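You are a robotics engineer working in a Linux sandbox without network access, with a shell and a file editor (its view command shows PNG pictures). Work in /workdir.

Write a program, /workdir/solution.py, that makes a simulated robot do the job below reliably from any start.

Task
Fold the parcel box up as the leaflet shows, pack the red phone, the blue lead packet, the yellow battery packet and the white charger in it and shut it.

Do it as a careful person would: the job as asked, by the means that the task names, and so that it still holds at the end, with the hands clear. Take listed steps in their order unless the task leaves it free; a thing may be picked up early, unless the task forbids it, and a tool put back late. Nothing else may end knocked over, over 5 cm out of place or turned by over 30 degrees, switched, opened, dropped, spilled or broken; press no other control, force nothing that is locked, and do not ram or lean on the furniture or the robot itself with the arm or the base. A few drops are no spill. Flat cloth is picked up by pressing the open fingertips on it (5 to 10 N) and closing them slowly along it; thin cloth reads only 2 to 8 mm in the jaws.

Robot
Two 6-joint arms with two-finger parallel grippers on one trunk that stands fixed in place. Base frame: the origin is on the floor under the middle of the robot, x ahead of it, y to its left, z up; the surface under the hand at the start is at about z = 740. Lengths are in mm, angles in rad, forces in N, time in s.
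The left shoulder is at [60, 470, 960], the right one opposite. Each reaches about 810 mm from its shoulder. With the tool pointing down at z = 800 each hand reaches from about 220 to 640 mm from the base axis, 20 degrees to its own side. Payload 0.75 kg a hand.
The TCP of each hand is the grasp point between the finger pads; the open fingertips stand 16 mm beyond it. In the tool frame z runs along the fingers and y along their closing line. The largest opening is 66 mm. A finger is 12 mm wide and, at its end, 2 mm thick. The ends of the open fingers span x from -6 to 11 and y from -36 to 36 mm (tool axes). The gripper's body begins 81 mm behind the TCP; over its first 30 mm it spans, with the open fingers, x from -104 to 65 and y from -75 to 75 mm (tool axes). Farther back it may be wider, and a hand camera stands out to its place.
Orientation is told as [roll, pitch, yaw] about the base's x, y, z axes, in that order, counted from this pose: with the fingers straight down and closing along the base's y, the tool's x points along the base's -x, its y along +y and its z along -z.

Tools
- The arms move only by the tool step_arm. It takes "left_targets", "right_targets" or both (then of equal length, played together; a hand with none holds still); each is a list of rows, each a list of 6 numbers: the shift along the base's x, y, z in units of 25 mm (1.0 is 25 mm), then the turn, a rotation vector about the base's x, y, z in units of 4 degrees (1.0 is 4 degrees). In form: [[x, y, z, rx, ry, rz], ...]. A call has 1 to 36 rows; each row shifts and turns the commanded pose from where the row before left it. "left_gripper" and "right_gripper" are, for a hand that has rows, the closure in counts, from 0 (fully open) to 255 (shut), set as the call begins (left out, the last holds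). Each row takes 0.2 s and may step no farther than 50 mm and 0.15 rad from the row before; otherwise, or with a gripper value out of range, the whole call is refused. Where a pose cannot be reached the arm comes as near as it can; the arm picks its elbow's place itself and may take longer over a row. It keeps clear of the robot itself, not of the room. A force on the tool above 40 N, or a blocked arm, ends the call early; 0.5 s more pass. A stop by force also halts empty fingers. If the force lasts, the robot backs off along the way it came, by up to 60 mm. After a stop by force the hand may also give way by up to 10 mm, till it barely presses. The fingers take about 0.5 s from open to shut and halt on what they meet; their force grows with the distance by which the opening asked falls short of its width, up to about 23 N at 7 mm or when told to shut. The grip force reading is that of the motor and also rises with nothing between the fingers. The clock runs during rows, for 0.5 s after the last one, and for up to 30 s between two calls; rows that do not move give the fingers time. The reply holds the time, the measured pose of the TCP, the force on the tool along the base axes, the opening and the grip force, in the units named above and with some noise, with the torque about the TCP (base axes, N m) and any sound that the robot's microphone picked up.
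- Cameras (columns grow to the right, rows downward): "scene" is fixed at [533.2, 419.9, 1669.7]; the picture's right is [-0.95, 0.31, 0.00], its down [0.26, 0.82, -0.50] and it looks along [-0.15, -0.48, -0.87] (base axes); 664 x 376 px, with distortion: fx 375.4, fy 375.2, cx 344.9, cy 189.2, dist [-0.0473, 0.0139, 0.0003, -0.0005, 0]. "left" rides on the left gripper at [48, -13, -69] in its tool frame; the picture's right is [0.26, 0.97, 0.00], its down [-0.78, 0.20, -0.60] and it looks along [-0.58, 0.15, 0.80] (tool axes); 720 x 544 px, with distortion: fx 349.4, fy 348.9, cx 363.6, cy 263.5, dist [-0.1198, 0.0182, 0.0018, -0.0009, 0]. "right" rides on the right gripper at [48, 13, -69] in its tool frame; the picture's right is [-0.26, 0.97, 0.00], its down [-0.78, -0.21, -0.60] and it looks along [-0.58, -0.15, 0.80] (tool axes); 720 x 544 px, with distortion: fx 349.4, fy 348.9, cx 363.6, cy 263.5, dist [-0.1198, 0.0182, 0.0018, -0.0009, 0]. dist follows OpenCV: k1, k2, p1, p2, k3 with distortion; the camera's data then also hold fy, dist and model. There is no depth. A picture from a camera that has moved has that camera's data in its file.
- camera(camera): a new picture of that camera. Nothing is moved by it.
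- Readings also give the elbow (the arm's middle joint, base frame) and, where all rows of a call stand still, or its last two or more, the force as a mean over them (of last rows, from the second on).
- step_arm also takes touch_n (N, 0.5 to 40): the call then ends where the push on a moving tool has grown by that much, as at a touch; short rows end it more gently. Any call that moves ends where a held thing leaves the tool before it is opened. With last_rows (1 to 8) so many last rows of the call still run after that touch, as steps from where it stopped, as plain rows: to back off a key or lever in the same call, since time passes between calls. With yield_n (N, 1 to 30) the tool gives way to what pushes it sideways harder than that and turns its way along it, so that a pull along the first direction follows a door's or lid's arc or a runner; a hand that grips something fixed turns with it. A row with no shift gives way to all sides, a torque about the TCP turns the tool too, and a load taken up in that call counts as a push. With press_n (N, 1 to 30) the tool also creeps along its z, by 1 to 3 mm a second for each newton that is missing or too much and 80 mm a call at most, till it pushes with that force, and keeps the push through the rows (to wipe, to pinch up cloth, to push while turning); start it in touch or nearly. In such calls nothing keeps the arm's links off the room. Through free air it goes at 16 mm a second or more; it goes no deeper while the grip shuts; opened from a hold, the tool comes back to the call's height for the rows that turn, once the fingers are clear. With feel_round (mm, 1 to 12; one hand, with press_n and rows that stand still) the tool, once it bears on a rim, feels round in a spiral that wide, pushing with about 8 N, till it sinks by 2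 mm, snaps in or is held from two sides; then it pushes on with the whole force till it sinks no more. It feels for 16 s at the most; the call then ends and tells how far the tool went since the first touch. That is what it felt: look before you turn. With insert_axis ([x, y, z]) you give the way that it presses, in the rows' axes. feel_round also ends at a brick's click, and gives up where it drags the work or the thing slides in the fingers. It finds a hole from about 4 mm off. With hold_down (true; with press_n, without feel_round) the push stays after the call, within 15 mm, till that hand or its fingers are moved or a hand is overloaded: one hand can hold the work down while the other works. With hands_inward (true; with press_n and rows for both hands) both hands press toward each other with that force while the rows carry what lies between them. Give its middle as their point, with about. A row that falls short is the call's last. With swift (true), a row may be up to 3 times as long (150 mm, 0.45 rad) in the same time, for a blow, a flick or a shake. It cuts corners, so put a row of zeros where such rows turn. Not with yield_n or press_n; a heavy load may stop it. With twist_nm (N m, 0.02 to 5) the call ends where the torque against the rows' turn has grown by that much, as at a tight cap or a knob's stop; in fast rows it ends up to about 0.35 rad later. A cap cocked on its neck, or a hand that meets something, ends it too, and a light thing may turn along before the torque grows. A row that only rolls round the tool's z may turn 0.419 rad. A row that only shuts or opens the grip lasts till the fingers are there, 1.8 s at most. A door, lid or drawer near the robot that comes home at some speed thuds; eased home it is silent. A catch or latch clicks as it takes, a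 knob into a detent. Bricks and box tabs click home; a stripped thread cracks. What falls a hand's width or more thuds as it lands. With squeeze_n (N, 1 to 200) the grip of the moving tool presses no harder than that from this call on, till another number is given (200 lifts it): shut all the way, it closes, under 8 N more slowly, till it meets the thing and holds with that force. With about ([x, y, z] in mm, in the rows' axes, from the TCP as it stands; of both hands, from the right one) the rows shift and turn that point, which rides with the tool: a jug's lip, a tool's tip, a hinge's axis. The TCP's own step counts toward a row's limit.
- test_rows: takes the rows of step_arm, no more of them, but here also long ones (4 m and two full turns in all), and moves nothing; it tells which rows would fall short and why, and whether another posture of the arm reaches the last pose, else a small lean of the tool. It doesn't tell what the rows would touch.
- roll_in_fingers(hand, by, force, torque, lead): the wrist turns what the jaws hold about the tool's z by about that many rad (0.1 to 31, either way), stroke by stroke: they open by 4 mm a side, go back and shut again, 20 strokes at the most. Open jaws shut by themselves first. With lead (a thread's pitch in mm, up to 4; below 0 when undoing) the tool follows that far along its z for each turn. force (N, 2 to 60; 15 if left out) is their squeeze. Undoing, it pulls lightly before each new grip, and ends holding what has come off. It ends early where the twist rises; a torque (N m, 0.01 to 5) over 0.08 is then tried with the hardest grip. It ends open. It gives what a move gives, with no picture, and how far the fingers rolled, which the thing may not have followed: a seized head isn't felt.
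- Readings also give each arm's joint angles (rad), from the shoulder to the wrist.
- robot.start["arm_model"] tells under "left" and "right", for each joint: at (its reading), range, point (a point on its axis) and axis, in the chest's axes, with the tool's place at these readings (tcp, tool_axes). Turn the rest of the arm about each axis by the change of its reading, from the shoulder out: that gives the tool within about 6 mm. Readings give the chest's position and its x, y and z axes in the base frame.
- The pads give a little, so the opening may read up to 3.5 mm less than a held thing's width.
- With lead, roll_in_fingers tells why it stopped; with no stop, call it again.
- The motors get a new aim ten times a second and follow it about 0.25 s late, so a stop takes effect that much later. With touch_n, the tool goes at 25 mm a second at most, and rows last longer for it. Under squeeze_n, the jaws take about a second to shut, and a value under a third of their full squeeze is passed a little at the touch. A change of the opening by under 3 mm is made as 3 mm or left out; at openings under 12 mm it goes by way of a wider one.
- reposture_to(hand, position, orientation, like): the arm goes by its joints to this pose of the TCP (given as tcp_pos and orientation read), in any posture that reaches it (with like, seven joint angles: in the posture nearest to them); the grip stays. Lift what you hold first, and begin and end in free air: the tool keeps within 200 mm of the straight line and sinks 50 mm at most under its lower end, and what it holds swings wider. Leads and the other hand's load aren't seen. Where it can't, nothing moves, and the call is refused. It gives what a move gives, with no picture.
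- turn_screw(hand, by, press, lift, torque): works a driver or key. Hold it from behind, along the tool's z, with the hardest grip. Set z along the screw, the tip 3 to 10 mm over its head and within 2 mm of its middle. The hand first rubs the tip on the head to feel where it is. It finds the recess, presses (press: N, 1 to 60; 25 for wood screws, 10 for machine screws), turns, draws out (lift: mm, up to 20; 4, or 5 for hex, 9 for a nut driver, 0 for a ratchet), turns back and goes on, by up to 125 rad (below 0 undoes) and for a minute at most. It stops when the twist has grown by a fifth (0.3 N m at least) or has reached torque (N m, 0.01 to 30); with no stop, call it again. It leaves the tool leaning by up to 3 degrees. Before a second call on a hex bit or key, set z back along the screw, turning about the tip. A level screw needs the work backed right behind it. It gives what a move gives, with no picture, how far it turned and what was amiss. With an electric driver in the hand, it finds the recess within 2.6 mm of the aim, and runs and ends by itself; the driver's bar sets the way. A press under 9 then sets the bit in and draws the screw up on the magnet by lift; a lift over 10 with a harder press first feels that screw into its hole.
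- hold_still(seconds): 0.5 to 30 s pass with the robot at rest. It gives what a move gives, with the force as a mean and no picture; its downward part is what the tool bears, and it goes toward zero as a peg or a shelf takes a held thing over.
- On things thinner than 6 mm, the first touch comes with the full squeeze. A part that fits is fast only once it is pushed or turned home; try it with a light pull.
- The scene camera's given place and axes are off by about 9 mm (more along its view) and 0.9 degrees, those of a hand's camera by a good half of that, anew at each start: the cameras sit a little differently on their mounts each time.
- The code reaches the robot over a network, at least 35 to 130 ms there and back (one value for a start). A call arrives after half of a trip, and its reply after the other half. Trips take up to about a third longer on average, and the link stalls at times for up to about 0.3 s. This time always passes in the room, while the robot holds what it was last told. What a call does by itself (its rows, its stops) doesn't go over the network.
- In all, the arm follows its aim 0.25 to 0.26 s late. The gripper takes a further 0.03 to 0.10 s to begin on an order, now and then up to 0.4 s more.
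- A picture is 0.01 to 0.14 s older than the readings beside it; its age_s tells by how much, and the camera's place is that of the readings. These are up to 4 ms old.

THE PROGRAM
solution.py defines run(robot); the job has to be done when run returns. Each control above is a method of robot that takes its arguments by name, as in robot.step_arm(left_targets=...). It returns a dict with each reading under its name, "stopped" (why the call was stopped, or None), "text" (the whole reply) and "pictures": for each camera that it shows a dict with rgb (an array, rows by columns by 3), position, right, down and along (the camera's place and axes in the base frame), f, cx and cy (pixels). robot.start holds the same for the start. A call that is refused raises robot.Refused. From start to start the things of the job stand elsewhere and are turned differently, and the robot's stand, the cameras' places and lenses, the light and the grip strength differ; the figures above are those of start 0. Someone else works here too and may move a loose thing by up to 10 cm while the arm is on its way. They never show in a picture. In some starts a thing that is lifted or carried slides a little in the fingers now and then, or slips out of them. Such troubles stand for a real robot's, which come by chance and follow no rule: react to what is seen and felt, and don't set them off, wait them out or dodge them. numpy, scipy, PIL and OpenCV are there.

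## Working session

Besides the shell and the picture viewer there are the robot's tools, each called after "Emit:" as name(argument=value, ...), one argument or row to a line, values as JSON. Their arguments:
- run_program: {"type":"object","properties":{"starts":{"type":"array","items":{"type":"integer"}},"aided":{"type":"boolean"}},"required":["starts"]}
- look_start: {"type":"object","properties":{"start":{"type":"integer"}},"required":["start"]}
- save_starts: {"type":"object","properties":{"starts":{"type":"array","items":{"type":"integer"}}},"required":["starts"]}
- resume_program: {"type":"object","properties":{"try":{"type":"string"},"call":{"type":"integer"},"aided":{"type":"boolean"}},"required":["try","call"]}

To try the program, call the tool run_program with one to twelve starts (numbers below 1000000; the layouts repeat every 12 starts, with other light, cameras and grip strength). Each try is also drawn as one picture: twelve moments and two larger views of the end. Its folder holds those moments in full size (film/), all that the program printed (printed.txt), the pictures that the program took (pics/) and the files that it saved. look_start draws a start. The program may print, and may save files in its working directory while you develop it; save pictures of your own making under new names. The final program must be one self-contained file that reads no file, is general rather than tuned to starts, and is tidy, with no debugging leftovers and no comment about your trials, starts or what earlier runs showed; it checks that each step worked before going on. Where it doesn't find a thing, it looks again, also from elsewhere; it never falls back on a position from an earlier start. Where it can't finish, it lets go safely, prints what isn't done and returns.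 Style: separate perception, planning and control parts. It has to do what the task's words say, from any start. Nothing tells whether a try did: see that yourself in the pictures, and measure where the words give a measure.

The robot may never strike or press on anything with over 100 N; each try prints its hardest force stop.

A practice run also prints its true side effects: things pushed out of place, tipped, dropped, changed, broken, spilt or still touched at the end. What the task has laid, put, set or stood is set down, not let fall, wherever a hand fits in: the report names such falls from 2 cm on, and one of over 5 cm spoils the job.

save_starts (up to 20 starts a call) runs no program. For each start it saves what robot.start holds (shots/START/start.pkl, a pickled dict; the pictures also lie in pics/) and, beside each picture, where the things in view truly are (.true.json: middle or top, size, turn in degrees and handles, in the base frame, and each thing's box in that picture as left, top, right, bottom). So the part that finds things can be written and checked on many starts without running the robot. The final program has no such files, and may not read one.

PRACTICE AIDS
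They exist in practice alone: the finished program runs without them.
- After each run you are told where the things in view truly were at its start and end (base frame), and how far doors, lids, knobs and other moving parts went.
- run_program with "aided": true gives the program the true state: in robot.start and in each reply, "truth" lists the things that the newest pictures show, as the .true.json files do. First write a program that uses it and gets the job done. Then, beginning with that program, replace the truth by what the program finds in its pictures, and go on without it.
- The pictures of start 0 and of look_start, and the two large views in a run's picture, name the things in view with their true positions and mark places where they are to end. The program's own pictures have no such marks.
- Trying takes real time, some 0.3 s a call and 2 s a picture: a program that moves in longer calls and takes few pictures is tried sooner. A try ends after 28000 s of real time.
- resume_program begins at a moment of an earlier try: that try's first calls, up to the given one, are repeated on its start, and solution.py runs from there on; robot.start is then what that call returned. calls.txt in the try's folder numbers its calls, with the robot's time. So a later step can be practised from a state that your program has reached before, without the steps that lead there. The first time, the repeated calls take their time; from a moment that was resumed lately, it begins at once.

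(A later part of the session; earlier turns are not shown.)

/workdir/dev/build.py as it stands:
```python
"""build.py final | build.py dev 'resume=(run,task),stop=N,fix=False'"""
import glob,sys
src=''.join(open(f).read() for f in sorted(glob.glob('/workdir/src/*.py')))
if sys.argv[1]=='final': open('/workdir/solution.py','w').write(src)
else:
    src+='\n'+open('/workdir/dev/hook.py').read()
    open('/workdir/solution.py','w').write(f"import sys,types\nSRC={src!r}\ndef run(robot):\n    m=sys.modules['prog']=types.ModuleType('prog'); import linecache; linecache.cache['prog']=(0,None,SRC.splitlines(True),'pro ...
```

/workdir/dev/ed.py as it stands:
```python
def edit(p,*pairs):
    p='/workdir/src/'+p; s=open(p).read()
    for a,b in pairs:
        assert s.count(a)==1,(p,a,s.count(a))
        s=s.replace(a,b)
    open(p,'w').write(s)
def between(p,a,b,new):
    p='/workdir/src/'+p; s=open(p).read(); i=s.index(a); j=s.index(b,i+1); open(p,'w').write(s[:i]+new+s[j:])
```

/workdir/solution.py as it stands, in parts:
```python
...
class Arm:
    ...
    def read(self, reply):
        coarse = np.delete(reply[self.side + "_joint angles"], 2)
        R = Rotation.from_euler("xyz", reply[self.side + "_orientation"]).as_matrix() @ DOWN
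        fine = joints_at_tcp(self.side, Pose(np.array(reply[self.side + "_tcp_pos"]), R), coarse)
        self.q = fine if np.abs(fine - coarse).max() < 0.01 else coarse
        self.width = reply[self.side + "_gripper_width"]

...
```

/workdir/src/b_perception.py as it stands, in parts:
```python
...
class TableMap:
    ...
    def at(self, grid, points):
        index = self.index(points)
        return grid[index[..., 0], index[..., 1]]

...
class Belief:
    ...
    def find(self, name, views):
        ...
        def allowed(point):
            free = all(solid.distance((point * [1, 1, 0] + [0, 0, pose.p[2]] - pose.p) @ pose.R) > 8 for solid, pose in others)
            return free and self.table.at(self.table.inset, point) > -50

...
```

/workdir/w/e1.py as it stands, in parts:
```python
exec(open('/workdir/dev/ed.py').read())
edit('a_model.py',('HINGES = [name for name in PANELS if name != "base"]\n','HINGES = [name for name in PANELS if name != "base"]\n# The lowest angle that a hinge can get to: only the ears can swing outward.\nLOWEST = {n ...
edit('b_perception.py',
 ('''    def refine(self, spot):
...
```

```bash
cd /workdir && cat src/e_job.py
```

```text
# ======================================================================================
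# The job
# ======================================================================================

# Postures from which the hand cameras see the whole table: hand, place of the tip, azimuth and lean.
SURVEY = (("right", (450, -100, 1000), 180, 0), ("right", (420, -400, 1050), 90, 0), ("right", (380, -260, 1050), -90, 0),
          ("left", (420, 60, 1000), -90, 5), ("left", (380, 330, 1040), -90, 0), ("left", (480, 200, 1040), 0, 0),
          ("left", (430, 150, 1040), 90, 0))


class Job:
    """Goes through the steps, checks each, and does again what hasn't worked."""

    def __init__(self, robot):
        self.rig, self.belief = Rig(robot), Belief()
        self.planner = Planner(self.belief)
        self.hands = Hands(self.rig, self.belief, self.planner)

    def overviews(self, stops, lower=0):
        for side, tip, azimuth, lean in stops:
            self.hands.travel(side, joints_for(side, Pose(tip - lower * UP, tool(azimuth, lean))), OPEN)
            yield self.rig.view(side)

    def survey(self):
        """Calibrates the cameras and finds the blank, the table and the things."""
        views = [self.rig.view(side, self.rig.robot.start) for side in SIDES]
        for view in views:
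            self.belief.fit_fingers(view)
        prior = self.belief.x.copy(), self.belief.P.copy()
        for lower in (0, 40):
            self.belief.x, self.belief.P = prior[0].copy(), prior[1].copy()
            views = views[-2:] + list(self.overviews(SURVEY, lower))
            if self.belief.find_blank(views) > 100:
                break
        else:
            raise Trouble("the flat box is nowhere to be seen")
        self.belief.map_table(views)
        for name in THINGS:
            self.belief.find(name, views)
        self.belief.map_table(views)

    def close_views(self, point):
        side = min(SIDES, key=lambda side: np.linalg.norm(self.hands.tip(side).p - point))
        for _ in itertools.chain([None], self.hands.tour(side, point, 3)):
            yield self.hands.observe(side)[0]

    def locate(self, name):
        """Looks for a thing whose place isn't known: first where it was last seen, then everywhere."""
        if name in self.belief.things or name in self.belief.packed:
            return
        point = np.r_[self.belief.last_seen.get(name, self.belief.spot)[:2], self.belief.x[HEIGHT]]
        views = itertools.chain(self.close_views(point), self.overviews(SURVEY[::-1], 30))
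        if not any(self.belief.find(name, [view]) for view in views):
            raise Trouble(f"the {name} is nowhere to be seen")

    def bring_near(self, name):
        """Pulls a thing to where a hand can take it, if need be; returns whether one can now."""
        for _ in range(3):
            pull = self.planner.pull_home if self.belief.in_box(self.belief.things[name]) else self.planner.pull
            plan = not self.planner.grasps(name) and pull(name)
            if not plan:
                break
            self.hands.pull(name, *plan)
            self.belief.forget(name)
            self.locate(name)
        return bool(self.planner.grasps(name))

    def out_of_reach(self, name):
        """The trouble with a thing that no hand can take. Its place is forgotten, so that it is looked for anew."""
        self.belief.forget(name)
        return Trouble(f"no hand can take the {name}")

    def move_aside(self, name, spots, handiness=4):
        """Takes a thing to a place that is clear of the box at all these spots."""
        if not self.bring_near(name):
            raise self.out_of_reach(name)
        grasp, spot = self.planner.free_spot(name, spots, handiness)
        self.hands.take(name, grasp)
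        self.hands.lay(name, grasp, spot)

    def arrange(self, steps):
        """Brings the box to where the first step, and as many after it as can be, is within reach; returns its script."""
        drags = 0
        for _ in range(12):
            goal, script, blocked = self.planner.work_spot(steps, drags)
            if script and not blocked:
                return script
            spots = [self.belief.spot]
            if goal is not None:
                holds, way, crossed = self.planner.drag(goal)
                blocked, spots = blocked | crossed, [*way, goal]
            for side in SIDES:
                self.hands.withdraw(side)
            if blocked:
                self.move_aside(next(name for k, name in enumerate(THINGS) if blocked >> k & 1), spots)
            else:
                self.hands.drag(holds, way)
                drags += 1
        raise Trouble("the box can't be brought within reach")

    def recover(self, trouble, hinges=()):
        """Lets go after a mishap and finds out how things stand; returns whether these hinges could be made out."""
        print(f"Trying again: {trouble}.")
        self.let_go()
        self.belief.loosen(SPOT, (6, 6, 3))
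        self.belief.suppose({name: (LOWEST[name], self.belief.angle(name), 124) for name in hinges})
        for side, names in [("left", ())] + [(side, hinges) for side in SIDES if hinges]:
            with contextlib.suppress(Trouble):
                self.hands.look(side, names)
        for name in THINGS:
            with contextlib.suppress(Trouble):
                self.locate(name)
        guesses = {name: self.belief.unsure.pop(name).angle for name in hinges if name in self.belief.unsure}
        for name, angle in guesses.items():
            self.belief.expect(name, angle, 8)
        self.hands.angles.update(guesses)
        return not guesses

    def ready(self, steps):
        """Arranges all for the first of these steps, in spite of mishaps; returns its script."""
        for _ in range(6):
            try:
                return self.arrange(steps)
            except Trouble as trouble:
                self.recover(trouble)
        return self.arrange(steps)

    def fold(self, steps):
        """Does the first of these steps."""
        step, self.rig.effort = steps[0], 1.0
        for attempt in range(7):
            script = self.ready(steps)
            try:
                self.hands.perform(script(self.hands.angles))
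            except Trouble as trouble:
                if not (self.recover(trouble, list(step.least)) and step.angles_tell):
                    continue
            if all(self.belief.angle(name) >= least - min(3 * attempt, 6) for name, least in step.least.items()):
                return
        raise Trouble(f"could not {step.name}")

    def pack_next(self, patient):
        """Packs the first thing that can be taken; one that only a slanting hand reaches is first laid nearer.

        A thing that has fallen into the box comes first: as long as patience lasts, it is taken up and set down anew."""
        for name in THINGS:
            self.locate(name)
        things = self.belief.things
        waiting = sorted((name for name in THINGS if name in things), key=lambda name: not self.belief.in_box(things[name]))
        if self.belief.in_box(things[waiting[0]]) and not (patient and self.bring_near(waiting[0])):
            print(f"The {waiting[0]} has fallen into the box and can't be taken up again; it stays as it lies.")
            return self.belief.count_as_packed(waiting[0])
        name = next((name for name in waiting if self.bring_near(name)), None)
        if name is None:
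            raise self.out_of_reach(waiting[0])
        if all(grasp.lean > 15 for grasp in self.planner.grasps(name)):
            self.move_aside(name, [self.belief.spot], 30)
        steps = [self.planner.stow_step(other) for other in sorted(waiting, key=name.__ne__)]
        if not steps[0].options:
            raise self.out_of_reach(name)
        self.hands.perform(self.arrange([step for step in steps if step.options])(self.hands.angles))
        self.belief.last_seen[name] = self.belief.spot
        self.locate(name)
        if self.belief.in_box(things[name]):
            self.belief.count_as_packed(name)

    def pack(self):
        self.let_go()
        for attempt in range(20):
            try:
                self.pack_next(attempt < 14)
            except Trouble as trouble:
                self.recover(trouble)
            if len(self.belief.packed) == len(THINGS):
                return
        raise Trouble("could not pack the " + " and the ".join(name for name in THINGS if name not in self.belief.packed))

    def let_go(self):
        """Empties the hands and backs them away; one that is in the other's way gets a second turn."""
        for side in SIDES * 2:
            with contextlib.suppress(Stopped):
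                self.hands.release(side)

    def tasks(self):
        """All that has to be done, in order, as (name, function)."""
        yield "find the box and the things", self.survey
        for k, step in enumerate(FOLDING):
            yield step.name, lambda k=k: self.fold(FOLDING[k:])
        yield "pack the things", self.pack
        for k, step in enumerate(CLOSING):
            yield step.name, lambda k=k: self.fold(CLOSING[k:])


def run(robot):
    job = Job(robot)
    tasks = list(job.tasks())
    try:
        while tasks:
            tasks[0][1]()
            del tasks[0]
        print("The box is packed and shut.")
    except (Trouble, robot.Refused) as trouble:
        print(f"Giving up: {trouble}. Not done: {'; '.join(name for name, _ in tasks)}.")
    try:
        job.let_go()
        for side in SIDES:
            job.hands.park(side)
    except (Trouble, robot.Refused) as trouble:
        print(f"The hands stay where they are: {trouble}.")
```

```bash
cd /workdir && cat > w/e.py <<'EOF'
exec(open('/workdir/dev/ed.py').read())
edit('b_perception.py',("return free and self.table.at(self.table.inset, point) > -50","return free and np.hypot(*point[:2]) < 1000 and self.table.at(self.table.inset, point) > -50"))
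EOF
python w/e.py && python dev/build.py final && cp -r src w/src_077 && cp solution.py w/final_077.py && python -c "import ast;ast.parse(open('solution.py').read())"
```

```text
(no output)
```

Emit:
run_program(
  starts=[48,49,50,51,52,53,54,55,56,57,58,59],
)

```text
start 48: the program ran to its end; ended at 1421 s after 596 calls; force stops 0; side effects: none; picture: runs/077_start48/film.png
truly, at the start (base frame, mm): parcel box middle [303.0, -151.0, 741.0], turned 115.0 degrees; red phone middle [639.0, 120.0, 748.0], turned 115.0 degrees; parcel box inside top [302.0, -152.0, 743.0], turned 115.0 degrees; blue lead packet middle [553.0, 205.0, 750.0], turned 30.0 degrees; yellow battery packet middle [612.0, -126.0, 748.0], turned -28.0 degrees; white charger middle [531.0, 45.0, 752.0], turned -153.0 degrees; parcel box right front ear middle [346.0, 11.0, 741.0], turned to -0.0 degrees (shut 90.0, open 0.0); parcel box back wall middle [204.0, -198.0, 741.0], turned to -0.0 degrees (shut 90.0, open 0.0); parcel box left side middle [358.0, -268.0, 741.0], turned to 0.0 degrees (shut 90.0, open 0.0); parcel box right side middle [249.0, -35.0, 741.0], turned to 0.0 degrees (shut 90.0, open 0.0); parcel box front wall middle [402.0, -105.0, 741.0], turned to -0.0 degrees (shut 90.0, open 0.0); parcel box left back ear middle [261.0, -314.0, 741.0], turned to 0.0 degrees (shut 90.0, open 0.0); parcel box wall top middle [430.0, -92.0, 741.0], turned to -0.0 degrees (shut 90.0, open 0.0); parcel box left front ear middle [455.0, -223.0, 741.0], turned to -0.0 degrees (shut 90.0, open 0.0); parcel box right back ear middle [151.0, -80.0, 741.0], turned to 0.0 degrees (shut 90.0, open 0.0); parcel box inner wall middle [458.0, -79.0, 741.0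], turned to -0.0 degrees (shut 90.0, open 0.0)
truly, at the end (base frame, mm): parcel box middle [425.0, 46.0, 741.0], turned 171.0 degrees; parcel box inside top [424.0, 45.0, 743.0], turned 171.0 degrees; box leaflet middle [605.0, -436.0, 873.0], turned -131.0 degrees
truly, parts that move: parcel box right front ear turns from 90 (shut) to 0 (open) degrees: -0 at the start, -64.6 to 156 on the way, 89.6 at the end; parcel box back wall turns from 90 (shut) to 0 (open) degrees: -0 at the start, -1 to 90.5 on the way, 87.9 at the end; parcel box left side turns from 90 (shut) to 0 (open) degrees: 0 at the start, 0 to 155.1 on the way, 89.7 at the end; parcel box right side turns from 90 (shut) to 0 (open) degrees: 0 at the start, 0 to 156.4 on the way, 90.7 at the end; parcel box front wall turns from 90 (shut) to 0 (open) degrees: -0 at the start, -0.2 to 90.6 on the way, 89.5 at the end; parcel box left back ear turns from 90 (shut) to 0 (open) degrees: 0 at the start, -58.9 to 155.8 on the way, 89.7 at the end; parcel box wall top turns from 90 (shut) to 0 (open) degrees: -0 at the start, -0.1 to 86.6 on the way, 85.4 at the end; parcel box left front ear turns from 90 (shut) to 0 (open) degrees: -0 at the start, -58.9 to 154.8 on the way, 89.6 at the end
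Trying again: the fingers missed the yellow battery packet.
Trying again: the yellow battery packet has been moved.
The box is packed and shut.

start 49: the program ran to its end; ended at 1179 s after 478 calls; force stops 1, the hardest at 40 N; side effects: none; picture: runs/077_start49/film.png
truly, at the start (base frame, mm): parcel box middle [444.0, -53.0, 741.0], turned -171.0 degrees; red phone middle [352.0, 239.0, 748.0], turned -94.0 degrees; parcel box inside top [444.0, -55.0, 743.0], turned -171.0 degrees; blue lead packet middle [389.0, 374.0, 750.0], turned 129.0 degrees; yellow battery packet middle [508.0, 243.0, 748.0], turned 152.0 degrees; white charger middle [536.0, 360.0, 752.0], turned 126.0 degrees; parcel box right side middle [316.0, -74.0, 741.0], turned to 0.0 degrees (shut 90.0, open 0.0); parcel box right front ear middle [299.0, 32.0, 741.0], turned to -0.0 degrees (shut 90.0, open 0.0); parcel box inner wall middle [416.0, 115.0, 741.0], turned to -0.0 degrees (shut 90.0, open 0.0); parcel box right back ear middle [334.0, -181.0, 741.0], turned to 0.0 degrees (shut 90.0, open 0.0); parcel box wall top middle [421.0, 85.0, 741.0], turned to -0.0 degrees (shut 90.0, open 0.0); parcel box front wall middle [426.0, 54.0, 741.0], turned to -0.0 degrees (shut 90.0, open 0.0); parcel box left front ear middle [554.0, 74.0, 741.0], turned to -0.0 degrees (shut 90.0, open 0.0); parcel box back wall middle [462.0, -161.0, 741.0], turned to -0.0 degrees (shut 90.0, open 0.0); parcel box right lid wing middle [362.0, -286.0, 741.0], turned to 0.0 degrees (shut 90.0, open 0.0); parcel box left side middle [571.0, -32.0, 741.0], turned to 0.0 degrees (shut 90.0, open 0.0)
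truly, at the end (base frame, mm): parcel box middle [398.0, 61.0, 741.0], turned 178.0 degrees; parcel box inside top [398.0, 60.0, 743.0], turned 178.0 degrees; parcel box wall top middle [401.0, 140.0, 797.0], turned to 85.0 degrees (shut 90.0, open 0.0)
truly, parts that move: parcel box right side turns from 90 (shut) to 0 (open) degrees: 0 at the start, 0 to 144.1 on the way, 88.9 at the end; parcel box right front ear turns from 90 (shut) to 0 (open) degrees: -0 at the start, -21.9 to 155.3 on the way, 89.6 at the end; parcel box inner wall turns from 90 (shut) to 0 (open) degrees: -0 at the start, -3.6 to 154.6 on the way, 94.2 at the end; parcel box right back ear turns from 90 (shut) to 0 (open) degrees: 0 at the start, -21.8 to 157.3 on the way, 89.5 at the end; parcel box wall top turns from 90 (shut) to 0 (open) degrees: -0 at the start, -0.2 to 85.8 on the way, 85 at the end; parcel box front wall turns from 90 (shut) to 0 (open) degrees: -0 at the start, -0.2 to 90.6 on the way, 89.5 at the end; parcel box left front ear turns from 90 (shut) to 0 (open) degrees: -0 at the start, -67 to 155.9 on the way, 89.6 at the end; parcel box back wall turns from 90 (shut) to 0 (open) degrees: -0 at the start, -0.9 to 90.5 on the way, 87.9 at the end
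Trying again: stopped in row 9 (right hand): the force on the tool passed its limit at 40 N.
The box is packed and shut.

start 50: the program ran to its end; ended at 1375 s after 570 calls; force stops 2, the hardest at 40 N; side effects: none; picture: runs/077_start50/film.png
truly, at the start (base frame, mm): parcel box middle [350.0, -34.0, 741.0], turned 162.0 degrees; red phone middle [313.0, 240.0, 748.0], turned -107.0 degrees; parcel box inside top [350.0, -36.0, 743.0], turned 162.0 degrees; blue lead packet middle [403.0, 370.0, 750.0], turned -160.0 degrees; yellow battery packet middle [568.0, 298.0, 748.0], turned 94.0 degrees; white charger middle [436.0, 222.0, 752.0], turned -42.0 degrees; parcel box right side middle [227.0, 5.0, 741.0], turned to -0.0 degrees (shut 90.0, open 0.0); parcel box back wall middle [317.0, -138.0, 741.0], turned to -0.0 degrees (shut 90.0, open 0.0); parcel box right back ear middle [195.0, -98.0, 741.0], turned to 0.0 degrees (shut 90.0, open 0.0); parcel box front wall middle [383.0, 70.0, 741.0], turned to -0.0 degrees (shut 90.0, open 0.0); parcel box right front ear middle [259.0, 107.0, 741.0], turned to -0.0 degrees (shut 90.0, open 0.0); parcel box wall top middle [392.0, 99.0, 741.0], turned to -0.0 degrees (shut 90.0, open 0.0); parcel box inner wall middle [401.0, 128.0, 741.0], turned to -0.0 degrees (shut 90.0, open 0.0); parcel box left side middle [473.0, -73.0, 741.0], turned to 0.0 degrees (shut 90.0, open 0.0); parcel box left back ear middle [441.0, -176.0, 741.0], turned to 0.0 degrees (shut 90.0, open 0.0); parcel box lid middle [286.0, -238.0, 741.0], turned to -0.0 degrees (shut 90.0, open 0.0)
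truly, at the end (base frame, mm): parcel box middle [422.0, 74.0, 741.0], turned 169.0 degrees; parcel box inside top [422.0, 73.0, 743.0], turned 169.0 degrees; parcel box wall top middle [436.0, 151.0, 797.0], turned to 84.9 degrees (shut 90.0, open 0.0)
truly, parts that move: parcel box right side turns from 90 (shut) to 0 (open) degrees: -0 at the start, -0 to 149.1 on the way, 88.9 at the end; parcel box back wall turns from 90 (shut) to 0 (open) degrees: -0 at the start, -1.1 to 90.5 on the way, 87.9 at the end; parcel box right back ear turns from 90 (shut) to 0 (open) degrees: 0 at the start, -37.5 to 156.2 on the way, 89.5 at the end; parcel box front wall turns from 90 (shut) to 0 (open) degrees: -0 at the start, -0.2 to 90.5 on the way, 89.5 at the end; parcel box right front ear turns from 90 (shut) to 0 (open) degrees: -0 at the start, -37.5 to 156.3 on the way, 89.6 at the end; parcel box wall top turns from 90 (shut) to 0 (open) degrees: -0 at the start, -0.1 to 86 on the way, 84.9 at the end; parcel box inner wall turns from 90 (shut) to 0 (open) degrees: -0 at the start, -2.5 to 154.6 on the way, 94.3 at the end; parcel box left side turns from 90 (shut) to 0 (open) degrees: 0 at the start, 0 to 152 on the way, 89.7 at the end
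Trying again: stopped in row 5 (left hand): the force on the tool passed its limit at 40 N.
Trying again: stopped in row 11 (left hand): the force on the tool passed its limit at 40 N.
Trying again: the fingers missed the blue lead packet.
Trying again: the blue lead packet has been moved.
The box is packed and shut.

start 51: the program ran to its end; ended at 1166 s after 486 calls; force stops 1, the hardest at 40 N; side effects: none; picture: runs/077_start51/film.png
truly, at the start (base frame, mm): parcel box middle [401.0, -126.0, 741.0], turned -155.0 degrees; red phone middle [287.0, 128.0, 748.0], turned -112.0 degrees; parcel box inside top [402.0, -128.0, 743.0], turned -155.0 degrees; blue lead packet middle [357.0, 233.0, 750.0], turned -67.0 degrees; yellow battery packet middle [460.0, 168.0, 748.0], turned -28.0 degrees; white charger middle [515.0, 287.0, 752.0], turned -12.0 degrees; parcel box right side middle [284.0, -181.0, 741.0], turned to 0.0 degrees (shut 90.0, open 0.0); parcel box front wall middle [354.0, -27.0, 741.0], turned to -0.0 degrees (shut 90.0, open 0.0); parcel box right front ear middle [239.0, -84.0, 741.0], turned to -0.0 degrees (shut 90.0, open 0.0); parcel box wall top middle [341.0, 1.0, 741.0], turned to -0.0 degrees (shut 90.0, open 0.0); parcel box inner wall middle [328.0, 28.0, 741.0], turned to -0.0 degrees (shut 90.0, open 0.0); parcel box back wall middle [448.0, -225.0, 741.0], turned to -0.0 degrees (shut 90.0, open 0.0); parcel box right back ear middle [330.0, -278.0, 741.0], turned to 0.0 degrees (shut 90.0, open 0.0); parcel box left side middle [518.0, -71.0, 741.0], turned to 0.0 degrees (shut 90.0, open 0.0); parcel box left front ear middle [472.0, 26.0, 741.0], turned to -0.0 degrees (shut 90.0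, open 0.0); parcel box left back ear middle [564.0, -168.0, 741.0], turned to 0.0 degrees (shut 90.0, open 0.0)
truly, at the end (base frame, mm): parcel box inside top [380.0, 49.0, 743.0], turned -171.0 degrees; parcel box wall top middle [367.0, 129.0, 797.0], turned to 84.8 degrees (shut 90.0, open 0.0)
truly, parts that move: parcel box right side turns from 90 (shut) to 0 (open) degrees: 0 at the start, 0 to 150 on the way, 89.7 at the end; parcel box front wall turns from 90 (shut) to 0 (open) degrees: -0 at the start, -0.2 to 90.5 on the way, 89.5 at the end; parcel box right front ear turns from 90 (shut) to 0 (open) degrees: -0 at the start, -41.6 to 154.4 on the way, 89.6 at the end; parcel box wall top turns from 90 (shut) to 0 (open) degrees: -0 at the start, -0 to 86.4 on the way, 84.8 at the end; parcel box inner wall turns from 90 (shut) to 0 (open) degrees: -0 at the start, -3.2 to 154.6 on the way, 94.5 at the end; parcel box back wall turns from 90 (shut) to 0 (open) degrees: -0 at the start, -1.4 to 90.5 on the way, 87.9 at the end; parcel box right back ear turns from 90 (shut) to 0 (open) degrees: 0 at the start, -41.5 to 157.8 on the way, 89.8 at the end; parcel box left side turns from 90 (shut) to 0 (open) degrees: 0 at the start, 0 to 158.7 on the way, 89.7 at the end
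Trying again: stopped in row 10 (left hand): the force on the tool passed its limit at 40 N.
The box is packed and shut.

start 52: the program ran to its end; ended at 1363 s after 584 calls; force stops 3, the hardest at 42 N; side effects: none; picture: runs/077_start52/film.png
truly, at the start (base frame, mm): parcel box middle [411.0, -31.0, 741.0], turned 153.0 degrees; red phone middle [316.0, 262.0, 748.0], turned -175.0 degrees; parcel box inside top [410.0, -33.0, 743.0], turned 153.0 degrees; blue lead packet middle [455.0, 350.0, 750.0], turned -151.0 degrees; yellow battery packet middle [593.0, 163.0, 748.0], turned -94.0 degrees; white charger middle [544.0, 335.0, 752.0], turned 88.0 degrees; parcel box right back ear middle [247.0, -69.0, 741.0], turned to 0.0 degrees (shut 90.0, open 0.0); parcel box right side middle [296.0, 27.0, 741.0], turned to 0.0 degrees (shut 90.0, open 0.0); parcel box back wall middle [362.0, -128.0, 741.0], turned to -0.0 degrees (shut 90.0, open 0.0); parcel box right lid wing middle [208.0, -171.0, 741.0], turned to 0.0 degrees (shut 90.0, open 0.0); parcel box lid middle [315.0, -221.0, 741.0], turned to -0.0 degrees (shut 90.0, open 0.0); parcel box right front ear middle [345.0, 123.0, 741.0], turned to -0.0 degrees (shut 90.0, open 0.0); parcel box front wall middle [460.0, 66.0, 741.0], turned to -0.0 degrees (shut 90.0, open 0.0); parcel box wall top middle [474.0, 94.0, 741.0], turned to -0.0 degrees (shut 90.0, open 0.0); parcel box inner wall middle [488.0, 121.0, 741.0], turned to -0.0 degrees (shut 90.0, open 0.0); parcel box left back ear middle [477.0, -185.0, 741.0], turned to 0.0 degrees (shut 90.0, open 0.0)
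truly, at the end (base frame, mm): parcel box middle [404.0, 62.0, 741.0], turned 175.0 degrees; parcel box inside top [404.0, 61.0, 743.0], turned 175.0 degrees; parcel box wall top middle [411.0, 141.0, 797.0], turned to 81.9 degrees (shut 90.0, open 0.0)
truly, parts that move: parcel box right back ear turns from 90 (shut) to 0 (open) degrees: 0 at the start, -58.8 to 158.1 on the way, 89.5 at the end; parcel box right side turns from 90 (shut) to 0 (open) degrees: 0 at the start, 0 to 154.9 on the way, 90.5 at the end; parcel box back wall turns from 90 (shut) to 0 (open) degrees: -0 at the start, -1 to 90.5 on the way, 87.9 at the end; parcel box right lid wing turns from 90 (shut) to 0 (open) degrees: 0 at the start, 0 to 171.4 on the way, 100 at the end; parcel box lid turns from 90 (shut) to 0 (open) degrees: -0 at the start, -0.6 to 94.4 on the way, 94.4 at the end; parcel box right front ear turns from 90 (shut) to 0 (open) degrees: -0 at the start, -58.8 to 157.7 on the way, 89.6 at the end; parcel box front wall turns from 90 (shut) to 0 (open) degrees: -0 at the start, -0.2 to 90.6 on the way, 89.5 at the end; parcel box wall top turns from 90 (shut) to 0 (open) degrees: -0 at the start, -0.3 to 83 on the way, 81.9 at the end
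Trying again: the fingers missed the yellow battery packet.
Trying again: stopped in row 5 (left hand): the force on the tool passed its limit at 40 N.
Trying again: stopped in row 4 (left hand): the force on the tool passed its limit at 40 N.
Trying again: stopped in row 5 (right hand): the force on the tool passed its limit at 42 N.
Trying again: the yellow battery packet has been moved.
The box is packed and shut.

start 53: the program ran to its end; ended at 1207 s after 485 calls; force stops 1, the hardest at 40 N; side effects: none; picture: runs/077_start53/film.png
truly, at the start (base frame, mm): parcel box middle [348.0, -112.0, 741.0], turned -169.0 degrees; red phone middle [316.0, 163.0, 748.0], turned -101.0 degrees; parcel box inside top [348.0, -114.0, 743.0], turned -169.0 degrees; blue lead packet middle [278.0, 288.0, 750.0], turned 45.0 degrees; yellow battery packet middle [455.0, 115.0, 748.0], turned 37.0 degrees; white charger middle [397.0, 389.0, 752.0], turned -83.0 degrees; parcel box front wall middle [327.0, -5.0, 741.0], turned to -0.0 degrees (shut 90.0, open 0.0); parcel box right front ear middle [201.0, -31.0, 741.0], turned to -0.0 degrees (shut 90.0, open 0.0); parcel box wall top middle [321.0, 25.0, 741.0], turned to -0.0 degrees (shut 90.0, open 0.0); parcel box right side middle [221.0, -137.0, 741.0], turned to 0.0 degrees (shut 90.0, open 0.0); parcel box inner wall middle [315.0, 55.0, 741.0], turned to -0.0 degrees (shut 90.0, open 0.0); parcel box back wall middle [368.0, -219.0, 741.0], turned to -0.0 degrees (shut 90.0, open 0.0); parcel box left front ear middle [454.0, 18.0, 741.0], turned to -0.0 degrees (shut 90.0, open 0.0); parcel box right back ear middle [241.0, -242.0, 741.0], turned to 0.0 degrees (shut 90.0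, open 0.0); parcel box left side middle [475.0, -88.0, 741.0], turned to 0.0 degrees (shut 90.0, open 0.0); parcel box left back ear middle [495.0, -193.0, 741.0], turned to 0.0 degrees (shut 90.0, open 0.0)
truly, at the end (base frame, mm): parcel box middle [417.0, 64.0, 741.0], turned 177.0 degrees; parcel box inside top [417.0, 62.0, 743.0], turned 177.0 degrees; parcel box wall top middle [421.0, 142.0, 797.0], turned to 84.9 degrees (shut 90.0, open 0.0)
truly, parts that move: parcel box front wall turns from 90 (shut) to 0 (open) degrees: -0 at the start, -0.2 to 90.5 on the way, 89.5 at the end; parcel box right front ear turns from 90 (shut) to 0 (open) degrees: -0 at the start, -20.8 to 155.6 on the way, 89.6 at the end; parcel box wall top turns from 90 (shut) to 0 (open) degrees: -0 at the start, -0.2 to 85.9 on the way, 84.9 at the end; parcel box right side turns from 90 (shut) to 0 (open) degrees: 0 at the start, 0 to 150.4 on the way, 89.7 at the end; parcel box inner wall turns from 90 (shut) to 0 (open) degrees: -0 at the start, -1.7 to 154.6 on the way, 94.3 at the end; parcel box back wall turns from 90 (shut) to 0 (open) degrees: -0 at the start, -1 to 90.5 on the way, 87.9 at the end; parcel box left front ear turns from 90 (shut) to 0 (open) degrees: -0 at the start, -68.8 to 157.7 on the way, 89.6 at the end; parcel box right back ear turns from 90 (shut) to 0 (open) degrees: 0 at the start, -42.6 to 157.5 on the way, 89.5 at the end
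Trying again: stopped in row 9 (left hand): the force on the tool passed its limit at 40 N.
The box is packed and shut.

start 54: the program ran to its end; ended at 1129 s after 470 calls; force stops 0; side effects: none; picture: runs/077_start54/film.png
truly, at the start (base frame, mm): parcel box middle [346.0, -170.0, 741.0], turned -177.0 degrees; red phone middle [323.0, 136.0, 748.0], turned -68.0 degrees; parcel box inside top [346.0, -172.0, 743.0], turned -177.0 degrees; blue lead packet middle [306.0, 265.0, 750.0], turned 157.0 degrees; yellow battery packet middle [513.0, 137.0, 748.0], turned -102.0 degrees; white charger middle [433.0, 358.0, 752.0], turned -176.0 degrees; parcel box front wall middle [341.0, -61.0, 741.0], turned to -0.0 degrees (shut 90.0, open 0.0); parcel box wall top middle [339.0, -30.0, 741.0], turned to -0.0 degrees (shut 90.0, open 0.0); parcel box inner wall middle [338.0, 0.0, 741.0], turned to -0.0 degrees (shut 90.0, open 0.0); parcel box left front ear middle [470.0, -57.0, 741.0], turned to -0.0 degrees (shut 90.0, open 0.0); parcel box right front ear middle [212.0, -69.0, 741.0], turned to -0.0 degrees (shut 90.0, open 0.0); parcel box left side middle [475.0, -164.0, 741.0], turned to 0.0 degrees (shut 90.0, open 0.0); parcel box right side middle [217.0, -177.0, 741.0], turned to 0.0 degrees (shut 90.0, open 0.0); parcel box back wall middle [351.0, -280.0, 741.0], turned to -0.0 degrees (shut 90.0, open 0.0); parcel box left back ear middle [480.0, -272.0, 741.0], turned to 0.0 degrees (shut 90.0, open 0.0); parcel box right back ear middle [223.0, -284.0, 741.0], turned to 0.0 degrees (shut 90.0, open 0.0)
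truly, at the end (base frame, mm): parcel box middle [400.0, 66.0, 741.0], turned 177.0 degrees; parcel box inside top [400.0, 65.0, 743.0], turned 177.0 degrees; parcel box wall top middle [404.0, 145.0, 797.0], turned to 85.6 degrees (shut 90.0, open 0.0)
truly, parts that move: parcel box front wall turns from 90 (shut) to 0 (open) degrees: -0 at the start, -0.2 to 90.6 on the way, 89.5 at the end; parcel box wall top turns from 90 (shut) to 0 (open) degrees: -0 at the start, -0 to 87 on the way, 85.6 at the end; parcel box inner wall turns from 90 (shut) to 0 (open) degrees: -0 at the start, -6.5 to 154.6 on the way, 93.6 at the end; parcel box left front ear turns from 90 (shut) to 0 (open) degrees: -0 at the start, -68.7 to 157 on the way, 89.6 at the end; parcel box right front ear turns from 90 (shut) to 0 (open) degrees: -0 at the start, -48.5 to 155.9 on the way, 89.6 at the end; parcel box left side turns from 90 (shut) to 0 (open) degrees: 0 at the start, 0 to 158.2 on the way, 89.7 at the end; parcel box right side turns from 90 (shut) to 0 (open) degrees: 0 at the start, 0 to 152 on the way, 89.7 at the end; parcel box back wall turns from 90 (shut) to 0 (open) degrees: -0 at the start, -1 to 90.5 on the way, 87.9 at the end
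Trying again: the fingers missed the white charger.
Trying again: the white charger has been moved.
The box is packed and shut.

start 55: the program ran to its end; ended at 1124 s after 457 calls; force stops 1, the hardest at 40 N; side effects: none; picture: runs/077_start55/film.png
truly, at the start (base frame, mm): parcel box middle [374.0, -13.0, 741.0], turned -173.0 degrees; red phone middle [289.0, 369.0, 748.0], turned -99.0 degrees; parcel box inside top [375.0, -14.0, 743.0], turned -173.0 degrees; blue lead packet middle [414.0, 263.0, 750.0], turned 144.0 degrees; yellow battery packet middle [570.0, 366.0, 748.0], turned 21.0 degrees; white charger middle [302.0, 276.0, 752.0], turned 53.0 degrees; parcel box front wall middle [361.0, 96.0, 741.0], turned to -0.0 degrees (shut 90.0, open 0.0); parcel box right side middle [246.0, -28.0, 741.0], turned to 0.0 degrees (shut 90.0, open 0.0); parcel box back wall middle [387.0, -121.0, 741.0], turned to -0.0 degrees (shut 90.0, open 0.0); parcel box wall top middle [358.0, 127.0, 741.0], turned to -0.0 degrees (shut 90.0, open 0.0); parcel box right front ear middle [233.0, 79.0, 741.0], turned to -0.0 degrees (shut 90.0, open 0.0); parcel box left side middle [503.0, 3.0, 741.0], turned to 0.0 degrees (shut 90.0, open 0.0); parcel box inner wall middle [354.0, 157.0, 741.0], turned to -0.0 degrees (shut 90.0, open 0.0); parcel box right back ear middle [259.0, -135.0, 741.0], turned to 0.0 degrees (shut 90.0, open 0.0); parcel box left front ear middle [490.0, 110.0, 741.0], turned to -0.0 degrees (shut 90.0, open 0.0); parcel box left back ear middle [515.0, -104.0, 741.0], turned to 0.0 degrees (shut 90.0, open 0.0)
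truly, at the end (base frame, mm): parcel box middle [391.0, 65.0, 741.0], turned 180.0 degrees; parcel box inside top [391.0, 63.0, 743.0], turned 180.0 degrees; parcel box wall top middle [391.0, 143.0, 797.0], turned to 83.6 degrees (shut 90.0, open 0.0)
truly, parts that move: parcel box front wall turns from 90 (shut) to 0 (open) degrees: -0 at the start, -0.2 to 90.6 on the way, 89.5 at the end; parcel box right side turns from 90 (shut) to 0 (open) degrees: 0 at the start, 0 to 152.5 on the way, 90 at the end; parcel box back wall turns from 90 (shut) to 0 (open) degrees: -0 at the start, -0.5 to 90.5 on the way, 87.9 at the end; parcel box wall top turns from 90 (shut) to 0 (open) degrees: -0 at the start, -0 to 86.3 on the way, 83.6 at the end; parcel box right front ear turns from 90 (shut) to 0 (open) degrees: -0 at the start, -50.5 to 156.9 on the way, 89.6 at the end; parcel box left side turns from 90 (shut) to 0 (open) degrees: 0 at the start, 0 to 158.5 on the way, 89.7 at the end; parcel box inner wall turns from 90 (shut) to 0 (open) degrees: -0 at the start, -4.9 to 154.6 on the way, 95.6 at the end; parcel box right back ear turns from 90 (shut) to 0 (open) degrees: 0 at the start, -50.5 to 156.8 on the way, 89.5 at the end
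Trying again: stopped in row 11 (left hand): the force on the tool passed its limit at 40 N.
The box is packed and shut.

start 56: the program ran to its end; ended at 1279 s after 528 calls; force stops 0; side effects: none; picture: runs/077_start56/film.png
truly, at the start (base frame, mm): parcel box middle [379.0, -165.0, 741.0], turned 166.0 degrees; red phone middle [420.0, 102.0, 748.0], turned -102.0 degrees; parcel box inside top [379.0, -166.0, 743.0], turned 166.0 degrees; blue lead packet middle [426.0, 279.0, 750.0], turned 21.0 degrees; yellow battery packet middle [565.0, 122.0, 748.0], turned -43.0 degrees; white charger middle [275.0, 238.0, 752.0], turned -142.0 degrees; parcel box front wall middle [405.0, -59.0, 741.0], turned to -0.0 degrees (shut 90.0, open 0.0); parcel box right front ear middle [279.0, -30.0, 741.0], turned to -0.0 degrees (shut 90.0, open 0.0); parcel box right side middle [254.0, -134.0, 741.0], turned to 0.0 degrees (shut 90.0, open 0.0); parcel box wall top middle [412.0, -29.0, 741.0], turned to -0.0 degrees (shut 90.0, open 0.0); parcel box inner wall middle [419.0, 1.0, 741.0], turned to -0.0 degrees (shut 90.0, open 0.0); parcel box back wall middle [354.0, -271.0, 741.0], turned to -0.0 degrees (shut 90.0, open 0.0); parcel box right back ear middle [229.0, -239.0, 741.0], turned to 0.0 degrees (shut 90.0, open 0.0); parcel box left front ear middle [530.0, -90.0, 741.0], turned to -0.0 degrees (shut 90.0, open 0.0); parcel box left side middle [505.0, -195.0, 741.0], turned to 0.0 degrees (shut 90.0, open 0.0); parcel box left back ear middle [480.0, -300.0, 741.0], turned to 0.0 degrees (shut 90.0, open 0.0)
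truly, at the end (base frame, mm): parcel box middle [394.0, 54.0, 741.0], turned 175.0 degrees; parcel box inside top [393.0, 52.0, 743.0], turned 175.0 degrees; parcel box wall top middle [401.0, 132.0, 797.0], turned to 82.1 degrees (shut 90.0, open 0.0)
truly, parts that move: parcel box front wall turns from 90 (shut) to 0 (open) degrees: -0 at the start, -0.2 to 90.5 on the way, 89.5 at the end; parcel box right front ear turns from 90 (shut) to 0 (open) degrees: -0 at the start, -42.7 to 156.1 on the way, 89.6 at the end; parcel box right side turns from 90 (shut) to 0 (open) degrees: 0 at the start, 0 to 150.5 on the way, 89.1 at the end; parcel box wall top turns from 90 (shut) to 0 (open) degrees: -0 at the start, -0 to 83.1 on the way, 82.1 at the end; parcel box inner wall turns from 90 (shut) to 0 (open) degrees: -0 at the start, -6.4 to 154.5 on the way, 97.1 at the end; parcel box back wall turns from 90 (shut) to 0 (open) degrees: -0 at the start, -1.2 to 90.5 on the way, 87.9 at the end; parcel box right back ear turns from 90 (shut) to 0 (open) degrees: 0 at the start, -42.6 to 156.6 on the way, 89.7 at the end; parcel box left front ear turns from 90 (shut) to 0 (open) degrees: -0 at the start, -69.9 to 155.2 on the way, 89.6 at the end
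Trying again: the fingers missed the blue lead packet.
Trying again: the blue lead packet has been moved.
The box is packed and shut.

start 57: the program ran to its end; ended at 1177 s after 486 calls; force stops 2, the hardest at 42 N; side effects: none; picture: runs/077_start57/film.png
truly, at the start (base frame, mm): parcel box middle [432.0, -58.0, 741.0], turned 178.0 degrees; red phone middle [352.0, 243.0, 748.0], turned -120.0 degrees; parcel box inside top [432.0, -59.0, 743.0], turned 178.0 degrees; blue lead packet middle [475.0, 364.0, 750.0], turned 57.0 degrees; yellow battery packet middle [589.0, 261.0, 748.0], turned 152.0 degrees; white charger middle [463.0, 276.0, 752.0], turned 46.0 degrees; parcel box right front ear middle [307.0, 55.0, 741.0], turned to -0.0 degrees (shut 90.0, open 0.0); parcel box right side middle [303.0, -53.0, 741.0], turned to 0.0 degrees (shut 90.0, open 0.0); parcel box front wall middle [436.0, 51.0, 741.0], turned to -0.0 degrees (shut 90.0, open 0.0); parcel box wall top middle [437.0, 82.0, 741.0], turned to -0.0 degrees (shut 90.0, open 0.0); parcel box right back ear middle [298.0, -160.0, 741.0], turned to 0.0 degrees (shut 90.0, open 0.0); parcel box inner wall middle [438.0, 113.0, 741.0], turned to -0.0 degrees (shut 90.0, open 0.0); parcel box back wall middle [427.0, -167.0, 741.0], turned to -0.0 degrees (shut 90.0, open 0.0); parcel box left front ear middle [565.0, 45.0, 741.0], turned to -0.0 degrees (shut 90.0, open 0.0); parcel box right lid wing middle [305.0, -270.0, 741.0], turned to 0.0 degrees (shut 90.0, open 0.0); parcel box left side middle [561.0, -63.0, 741.0], turned to 0.0 degrees (shut 90.0, open 0.0)
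truly, at the end (base frame, mm): parcel box middle [422.0, 66.0, 741.0], turned 169.0 degrees; parcel box inside top [422.0, 64.0, 743.0], turned 169.0 degrees; parcel box wall top middle [437.0, 143.0, 797.0], turned to 83.6 degrees (shut 90.0, open 0.0)
truly, parts that move: parcel box right front ear turns from 90 (shut) to 0 (open) degrees: -0 at the start, -54.3 to 157 on the way, 89.6 at the end; parcel box right side turns from 90 (shut) to 0 (open) degrees: 0 at the start, 0 to 153.6 on the way, 90.1 at the end; parcel box front wall turns from 90 (shut) to 0 (open) degrees: -0 at the start, -0.2 to 90.6 on the way, 89.5 at the end; parcel box wall top turns from 90 (shut) to 0 (open) degrees: -0 at the start, -0 to 85.7 on the way, 83.6 at the end; parcel box right back ear turns from 90 (shut) to 0 (open) degrees: 0 at the start, -54.2 to 155.5 on the way, 89.5 at the end; parcel box inner wall turns from 90 (shut) to 0 (open) degrees: -0 at the start, -4.8 to 154.6 on the way, 95.7 at the end; parcel box back wall turns from 90 (shut) to 0 (open) degrees: -0 at the start, -0.8 to 90.5 on the way, 87.9 at the end; parcel box left front ear turns from 90 (shut) to 0 (open) degrees: -0 at the start, -68.6 to 156.4 on the way, 89.6 at the end
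Trying again: stopped in row 2 (right hand): the force on the tool passed its limit at 42 N.
Trying again: stopped in row 16 (left hand): the force on the tool passed its limit at 40 N.
The box is packed and shut.

start 58: the program ran to its end; ended at 1115 s after 458 calls; force stops 0; side effects: none; picture: runs/077_start58/film.png
truly, at the start (base frame, mm): parcel box middle [449.0, -156.0, 741.0], turned -150.0 degrees; red phone middle [376.0, 125.0, 748.0], turned -96.0 degrees; parcel box inside top [450.0, -157.0, 743.0], turned -150.0 degrees; blue lead packet middle [429.0, 242.0, 750.0], turned -59.0 degrees; yellow battery packet middle [541.0, 215.0, 748.0], turned 153.0 degrees; white charger middle [325.0, 251.0, 752.0], turned -58.0 degrees; parcel box right front ear middle [283.0, -126.0, 741.0], turned to -0.0 degrees (shut 90.0, open 0.0); parcel box front wall middle [394.0, -61.0, 741.0], turned to -0.0 degrees (shut 90.0, open 0.0); parcel box wall top middle [379.0, -34.0, 741.0], turned to -0.0 degrees (shut 90.0, open 0.0); parcel box right side middle [337.0, -220.0, 741.0], turned to 0.0 degrees (shut 90.0, open 0.0); parcel box inner wall middle [364.0, -8.0, 741.0], turned to -0.0 degrees (shut 90.0, open 0.0); parcel box left front ear middle [507.0, 2.0, 741.0], turned to -0.0 degrees (shut 90.0, open 0.0); parcel box right back ear middle [390.0, -313.0, 741.0], turned to 0.0 degrees (shut 90.0, open 0.0); parcel box back wall middle [503.0, -250.0, 741.0], turned to -0.0 degrees (shut 90.0, open 0.0); parcel box left side middle [561.0, -91.0, 741.0], turned to 0.0 degrees (shut 90.0, open 0.0); parcel box left back ear middle [614.0, -185.0, 741.0], turned to 0.0 degrees (shut 90.0, open 0.0)
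truly, at the end (base frame, mm): parcel box middle [387.0, 57.0, 741.0], turned -174.0 degrees; parcel box inside top [387.0, 56.0, 743.0], turned -174.0 degrees; parcel box wall top middle [379.0, 136.0, 797.0], turned to 84.4 degrees (shut 90.0, open 0.0)
truly, parts that move: parcel box right front ear turns from 90 (shut) to 0 (open) degrees: -0 at the start, -42.4 to 155.1 on the way, 89.6 at the end; parcel box front wall turns from 90 (shut) to 0 (open) degrees: -0 at the start, -0.2 to 90.6 on the way, 89.5 at the end; parcel box wall top turns from 90 (shut) to 0 (open) degrees: -0 at the start, -0.1 to 86.2 on the way, 84.4 at the end; parcel box right side turns from 90 (shut) to 0 (open) degrees: 0 at the start, 0 to 150.3 on the way, 88.9 at the end; parcel box inner wall turns from 90 (shut) to 0 (open) degrees: -0 at the start, -3.3 to 154.6 on the way, 94.8 at the end; parcel box left front ear turns from 90 (shut) to 0 (open) degrees: -0 at the start, -68.1 to 155.4 on the way, 89.6 at the end; parcel box right back ear turns from 90 (shut) to 0 (open) degrees: 0 at the start, -42.3 to 155.6 on the way, 89.5 at the end; parcel box back wall turns from 90 (shut) to 0 (open) degrees: -0 at the start, -0.8 to 90.5 on the way, 87.9 at the end
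The box is packed and shut.

start 59: the program ran to its end; ended at 1141 s after 471 calls; force stops 0; side effects: none; picture: runs/077_start59/film.png
truly, at the start (base frame, mm): parcel box middle [431.0, -116.0, 741.0], turned 178.0 degrees; red phone middle [404.0, 221.0, 748.0], turned 88.0 degrees; parcel box inside top [430.0, -118.0, 743.0], turned 178.0 degrees; blue lead packet middle [607.0, 268.0, 750.0], turned 153.0 degrees; yellow battery packet middle [577.0, 161.0, 748.0], turned 170.0 degrees; white charger middle [546.0, 387.0, 752.0], turned -101.0 degrees; parcel box right side middle [301.0, -111.0, 741.0], turned to 0.0 degrees (shut 90.0, open 0.0); parcel box right front ear middle [305.0, -4.0, 741.0], turned to -0.0 degrees (shut 90.0, open 0.0); parcel box front wall middle [434.0, -7.0, 741.0], turned to -0.0 degrees (shut 90.0, open 0.0); parcel box right back ear middle [298.0, -219.0, 741.0], turned to 0.0 degrees (shut 90.0, open 0.0); parcel box wall top middle [436.0, 24.0, 741.0], turned to -0.0 degrees (shut 90.0, open 0.0); parcel box inner wall middle [437.0, 54.0, 741.0], turned to -0.0 degrees (shut 90.0, open 0.0); parcel box back wall middle [427.0, -225.0, 741.0], turned to -0.0 degrees (shut 90.0, open 0.0); parcel box right lid wing middle [305.0, -328.0, 741.0], turned to 0.0 degrees (shut 90.0, open 0.0); parcel box left side middle [560.0, -121.0, 741.0], turned to 0.0 degrees (shut 90.0, open 0.0); parcel box left front ear middle [563.0, -13.0, 741.0], turned to -0.0 degrees (shut 90.0, open 0.0)
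truly, at the end (base frame, mm): parcel box middle [421.0, 67.0, 741.0], turned 172.0 degrees; parcel box inside top [420.0, 66.0, 743.0], turned 172.0 degrees; parcel box wall top middle [432.0, 145.0, 797.0], turned to 84.0 degrees (shut 90.0, open 0.0)
truly, parts that move: parcel box right side turns from 90 (shut) to 0 (open) degrees: 0 at the start, 0 to 151 on the way, 88.9 at the end; parcel box right front ear turns from 90 (shut) to 0 (open) degrees: -0 at the start, -44.7 to 155.8 on the way, 89.6 at the end; parcel box front wall turns from 90 (shut) to 0 (open) degrees: -0 at the start, -0.2 to 90.6 on the way, 89.5 at the end; parcel box right back ear turns from 90 (shut) to 0 (open) degrees: 0 at the start, -44.7 to 155.7 on the way, 89.8 at the end; parcel box wall top turns from 90 (shut) to 0 (open) degrees: -0 at the start, -0 to 85 on the way, 84 at the end; parcel box inner wall turns from 90 (shut) to 0 (open) degrees: -0 at the start, -4.3 to 154.6 on the way, 95.2 at the end; parcel box back wall turns from 90 (shut) to 0 (open) degrees: -0 at the start, -0.7 to 90.5 on the way, 87.9 at the end; parcel box right lid wing turns from 90 (shut) to 0 (open) degrees: 0 at the start, 0 to 171.5 on the way, 100.8 at the end
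The box is packed and shut.
```

View /workdir/runs/077_start48/film.png

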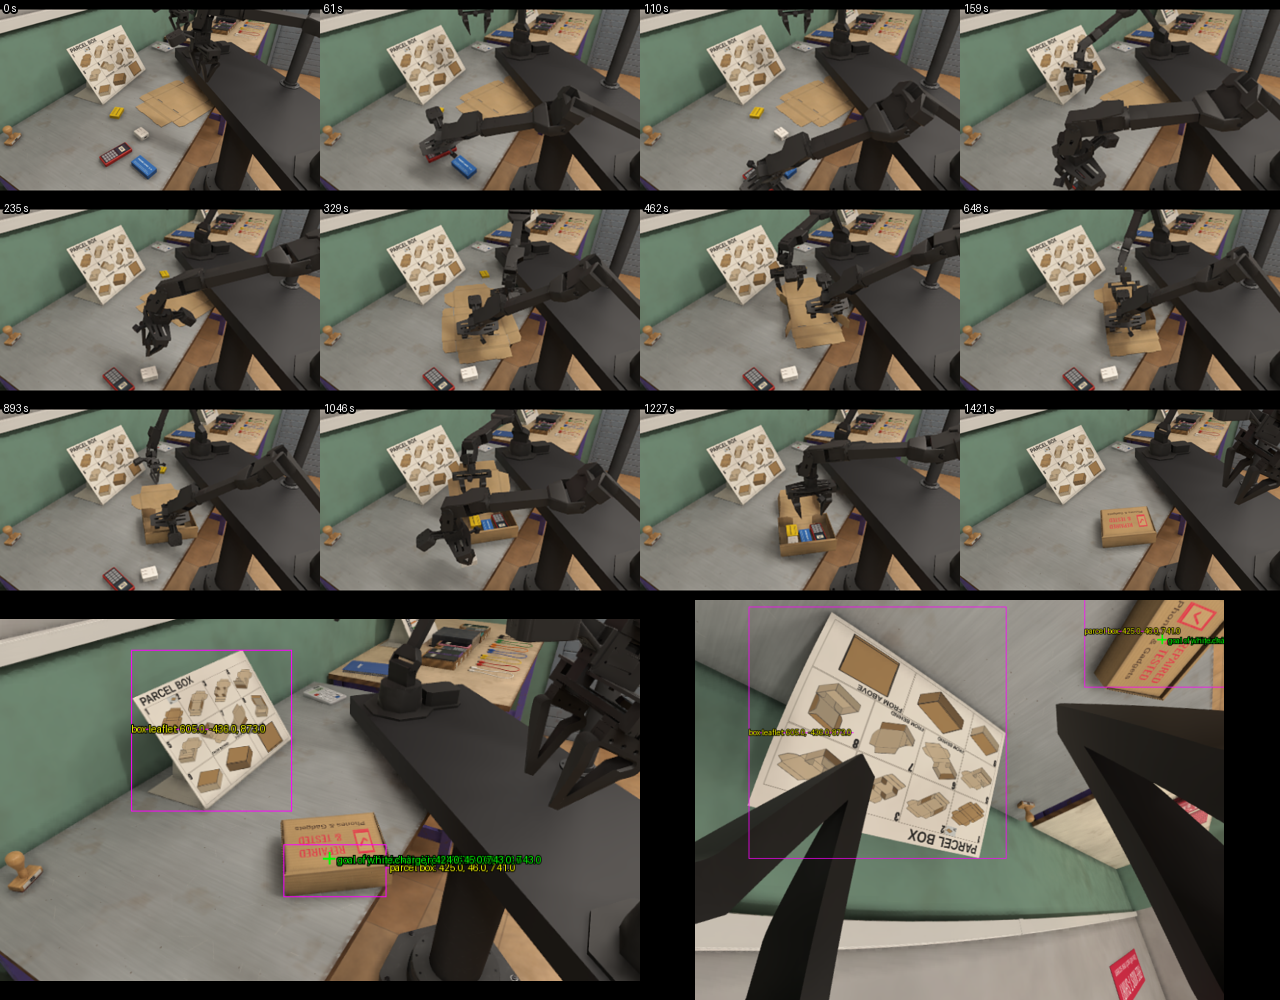

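```bash
cd /workdir; ls runs/077_start48 runs/077_start48/film; ls runs/077_start48/pics | wc -l; ls runs/077_start48/pics | tail -8; cat dev/pics.py; python -c "
from PIL import Image; print(Image.open('runs/077_start48/film.png').size)"
```

```text
runs/077_start48:
calls.txt
film
film.png
pics
printed.txt
solution.py

runs/077_start48/film:
00_0s.png
01_61s.png
02_110s.png
03_159s.png
04_235s.png
05_329s.png
06_462s.png
07_648s.png
08_893s.png
09_1046s.png
10_1227s.png
11_1421s.png
264
631_left.json
631_left.png
643_left.json
643_left.png
645_left.json
645_left.png
651_left.json
651_left.png
"""python dev/pics.py RUN first last [cols]: contact sheet of the program's pictures number first..last"""
import sys,glob,cv2,numpy as np
run,a,b=sys.argv[1],int(sys.argv[2]),int(sys.argv[3]); cols=int(sys.argv[4]) if len(sys.argv)>4 else 5
fs=sorted(f for f in glob.glob(f'/workdir/runs/{run}/pics/*.png') if not f.split('/')[-1].startswith('000'))
calls=[l.split() for l in open(f'/workdir/runs/{run}/calls.txt') if 'camera' in l]
ims=[]
for k,(f,c) in enumerate(zip(fs,calls)):
    if a<=int(c[0])<=b:
        im=cv2.imread(f)[::-1,::-1]; im=cv2.resize((255*(im/255)**.8).astype('u1'),None,fx=2.5/cols,fy=2.5/cols,interpolation=cv2.INTER_AREA)
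        cv2.putText(im,f"#{c[0]} {f.split('/')[-1][:-4]}",(3,14),0,.45,(0,255,255),1,cv2.LINE_AA); ims.append(im)
while len(ims)%cols: ims.append(0*ims[0])
cv2.imwrite('/workdir/w/a.png',np.vstack([np.hstack(ims[i:i+cols]) for i in range(0,len(ims),cols)]))
(1280, 1000)
```

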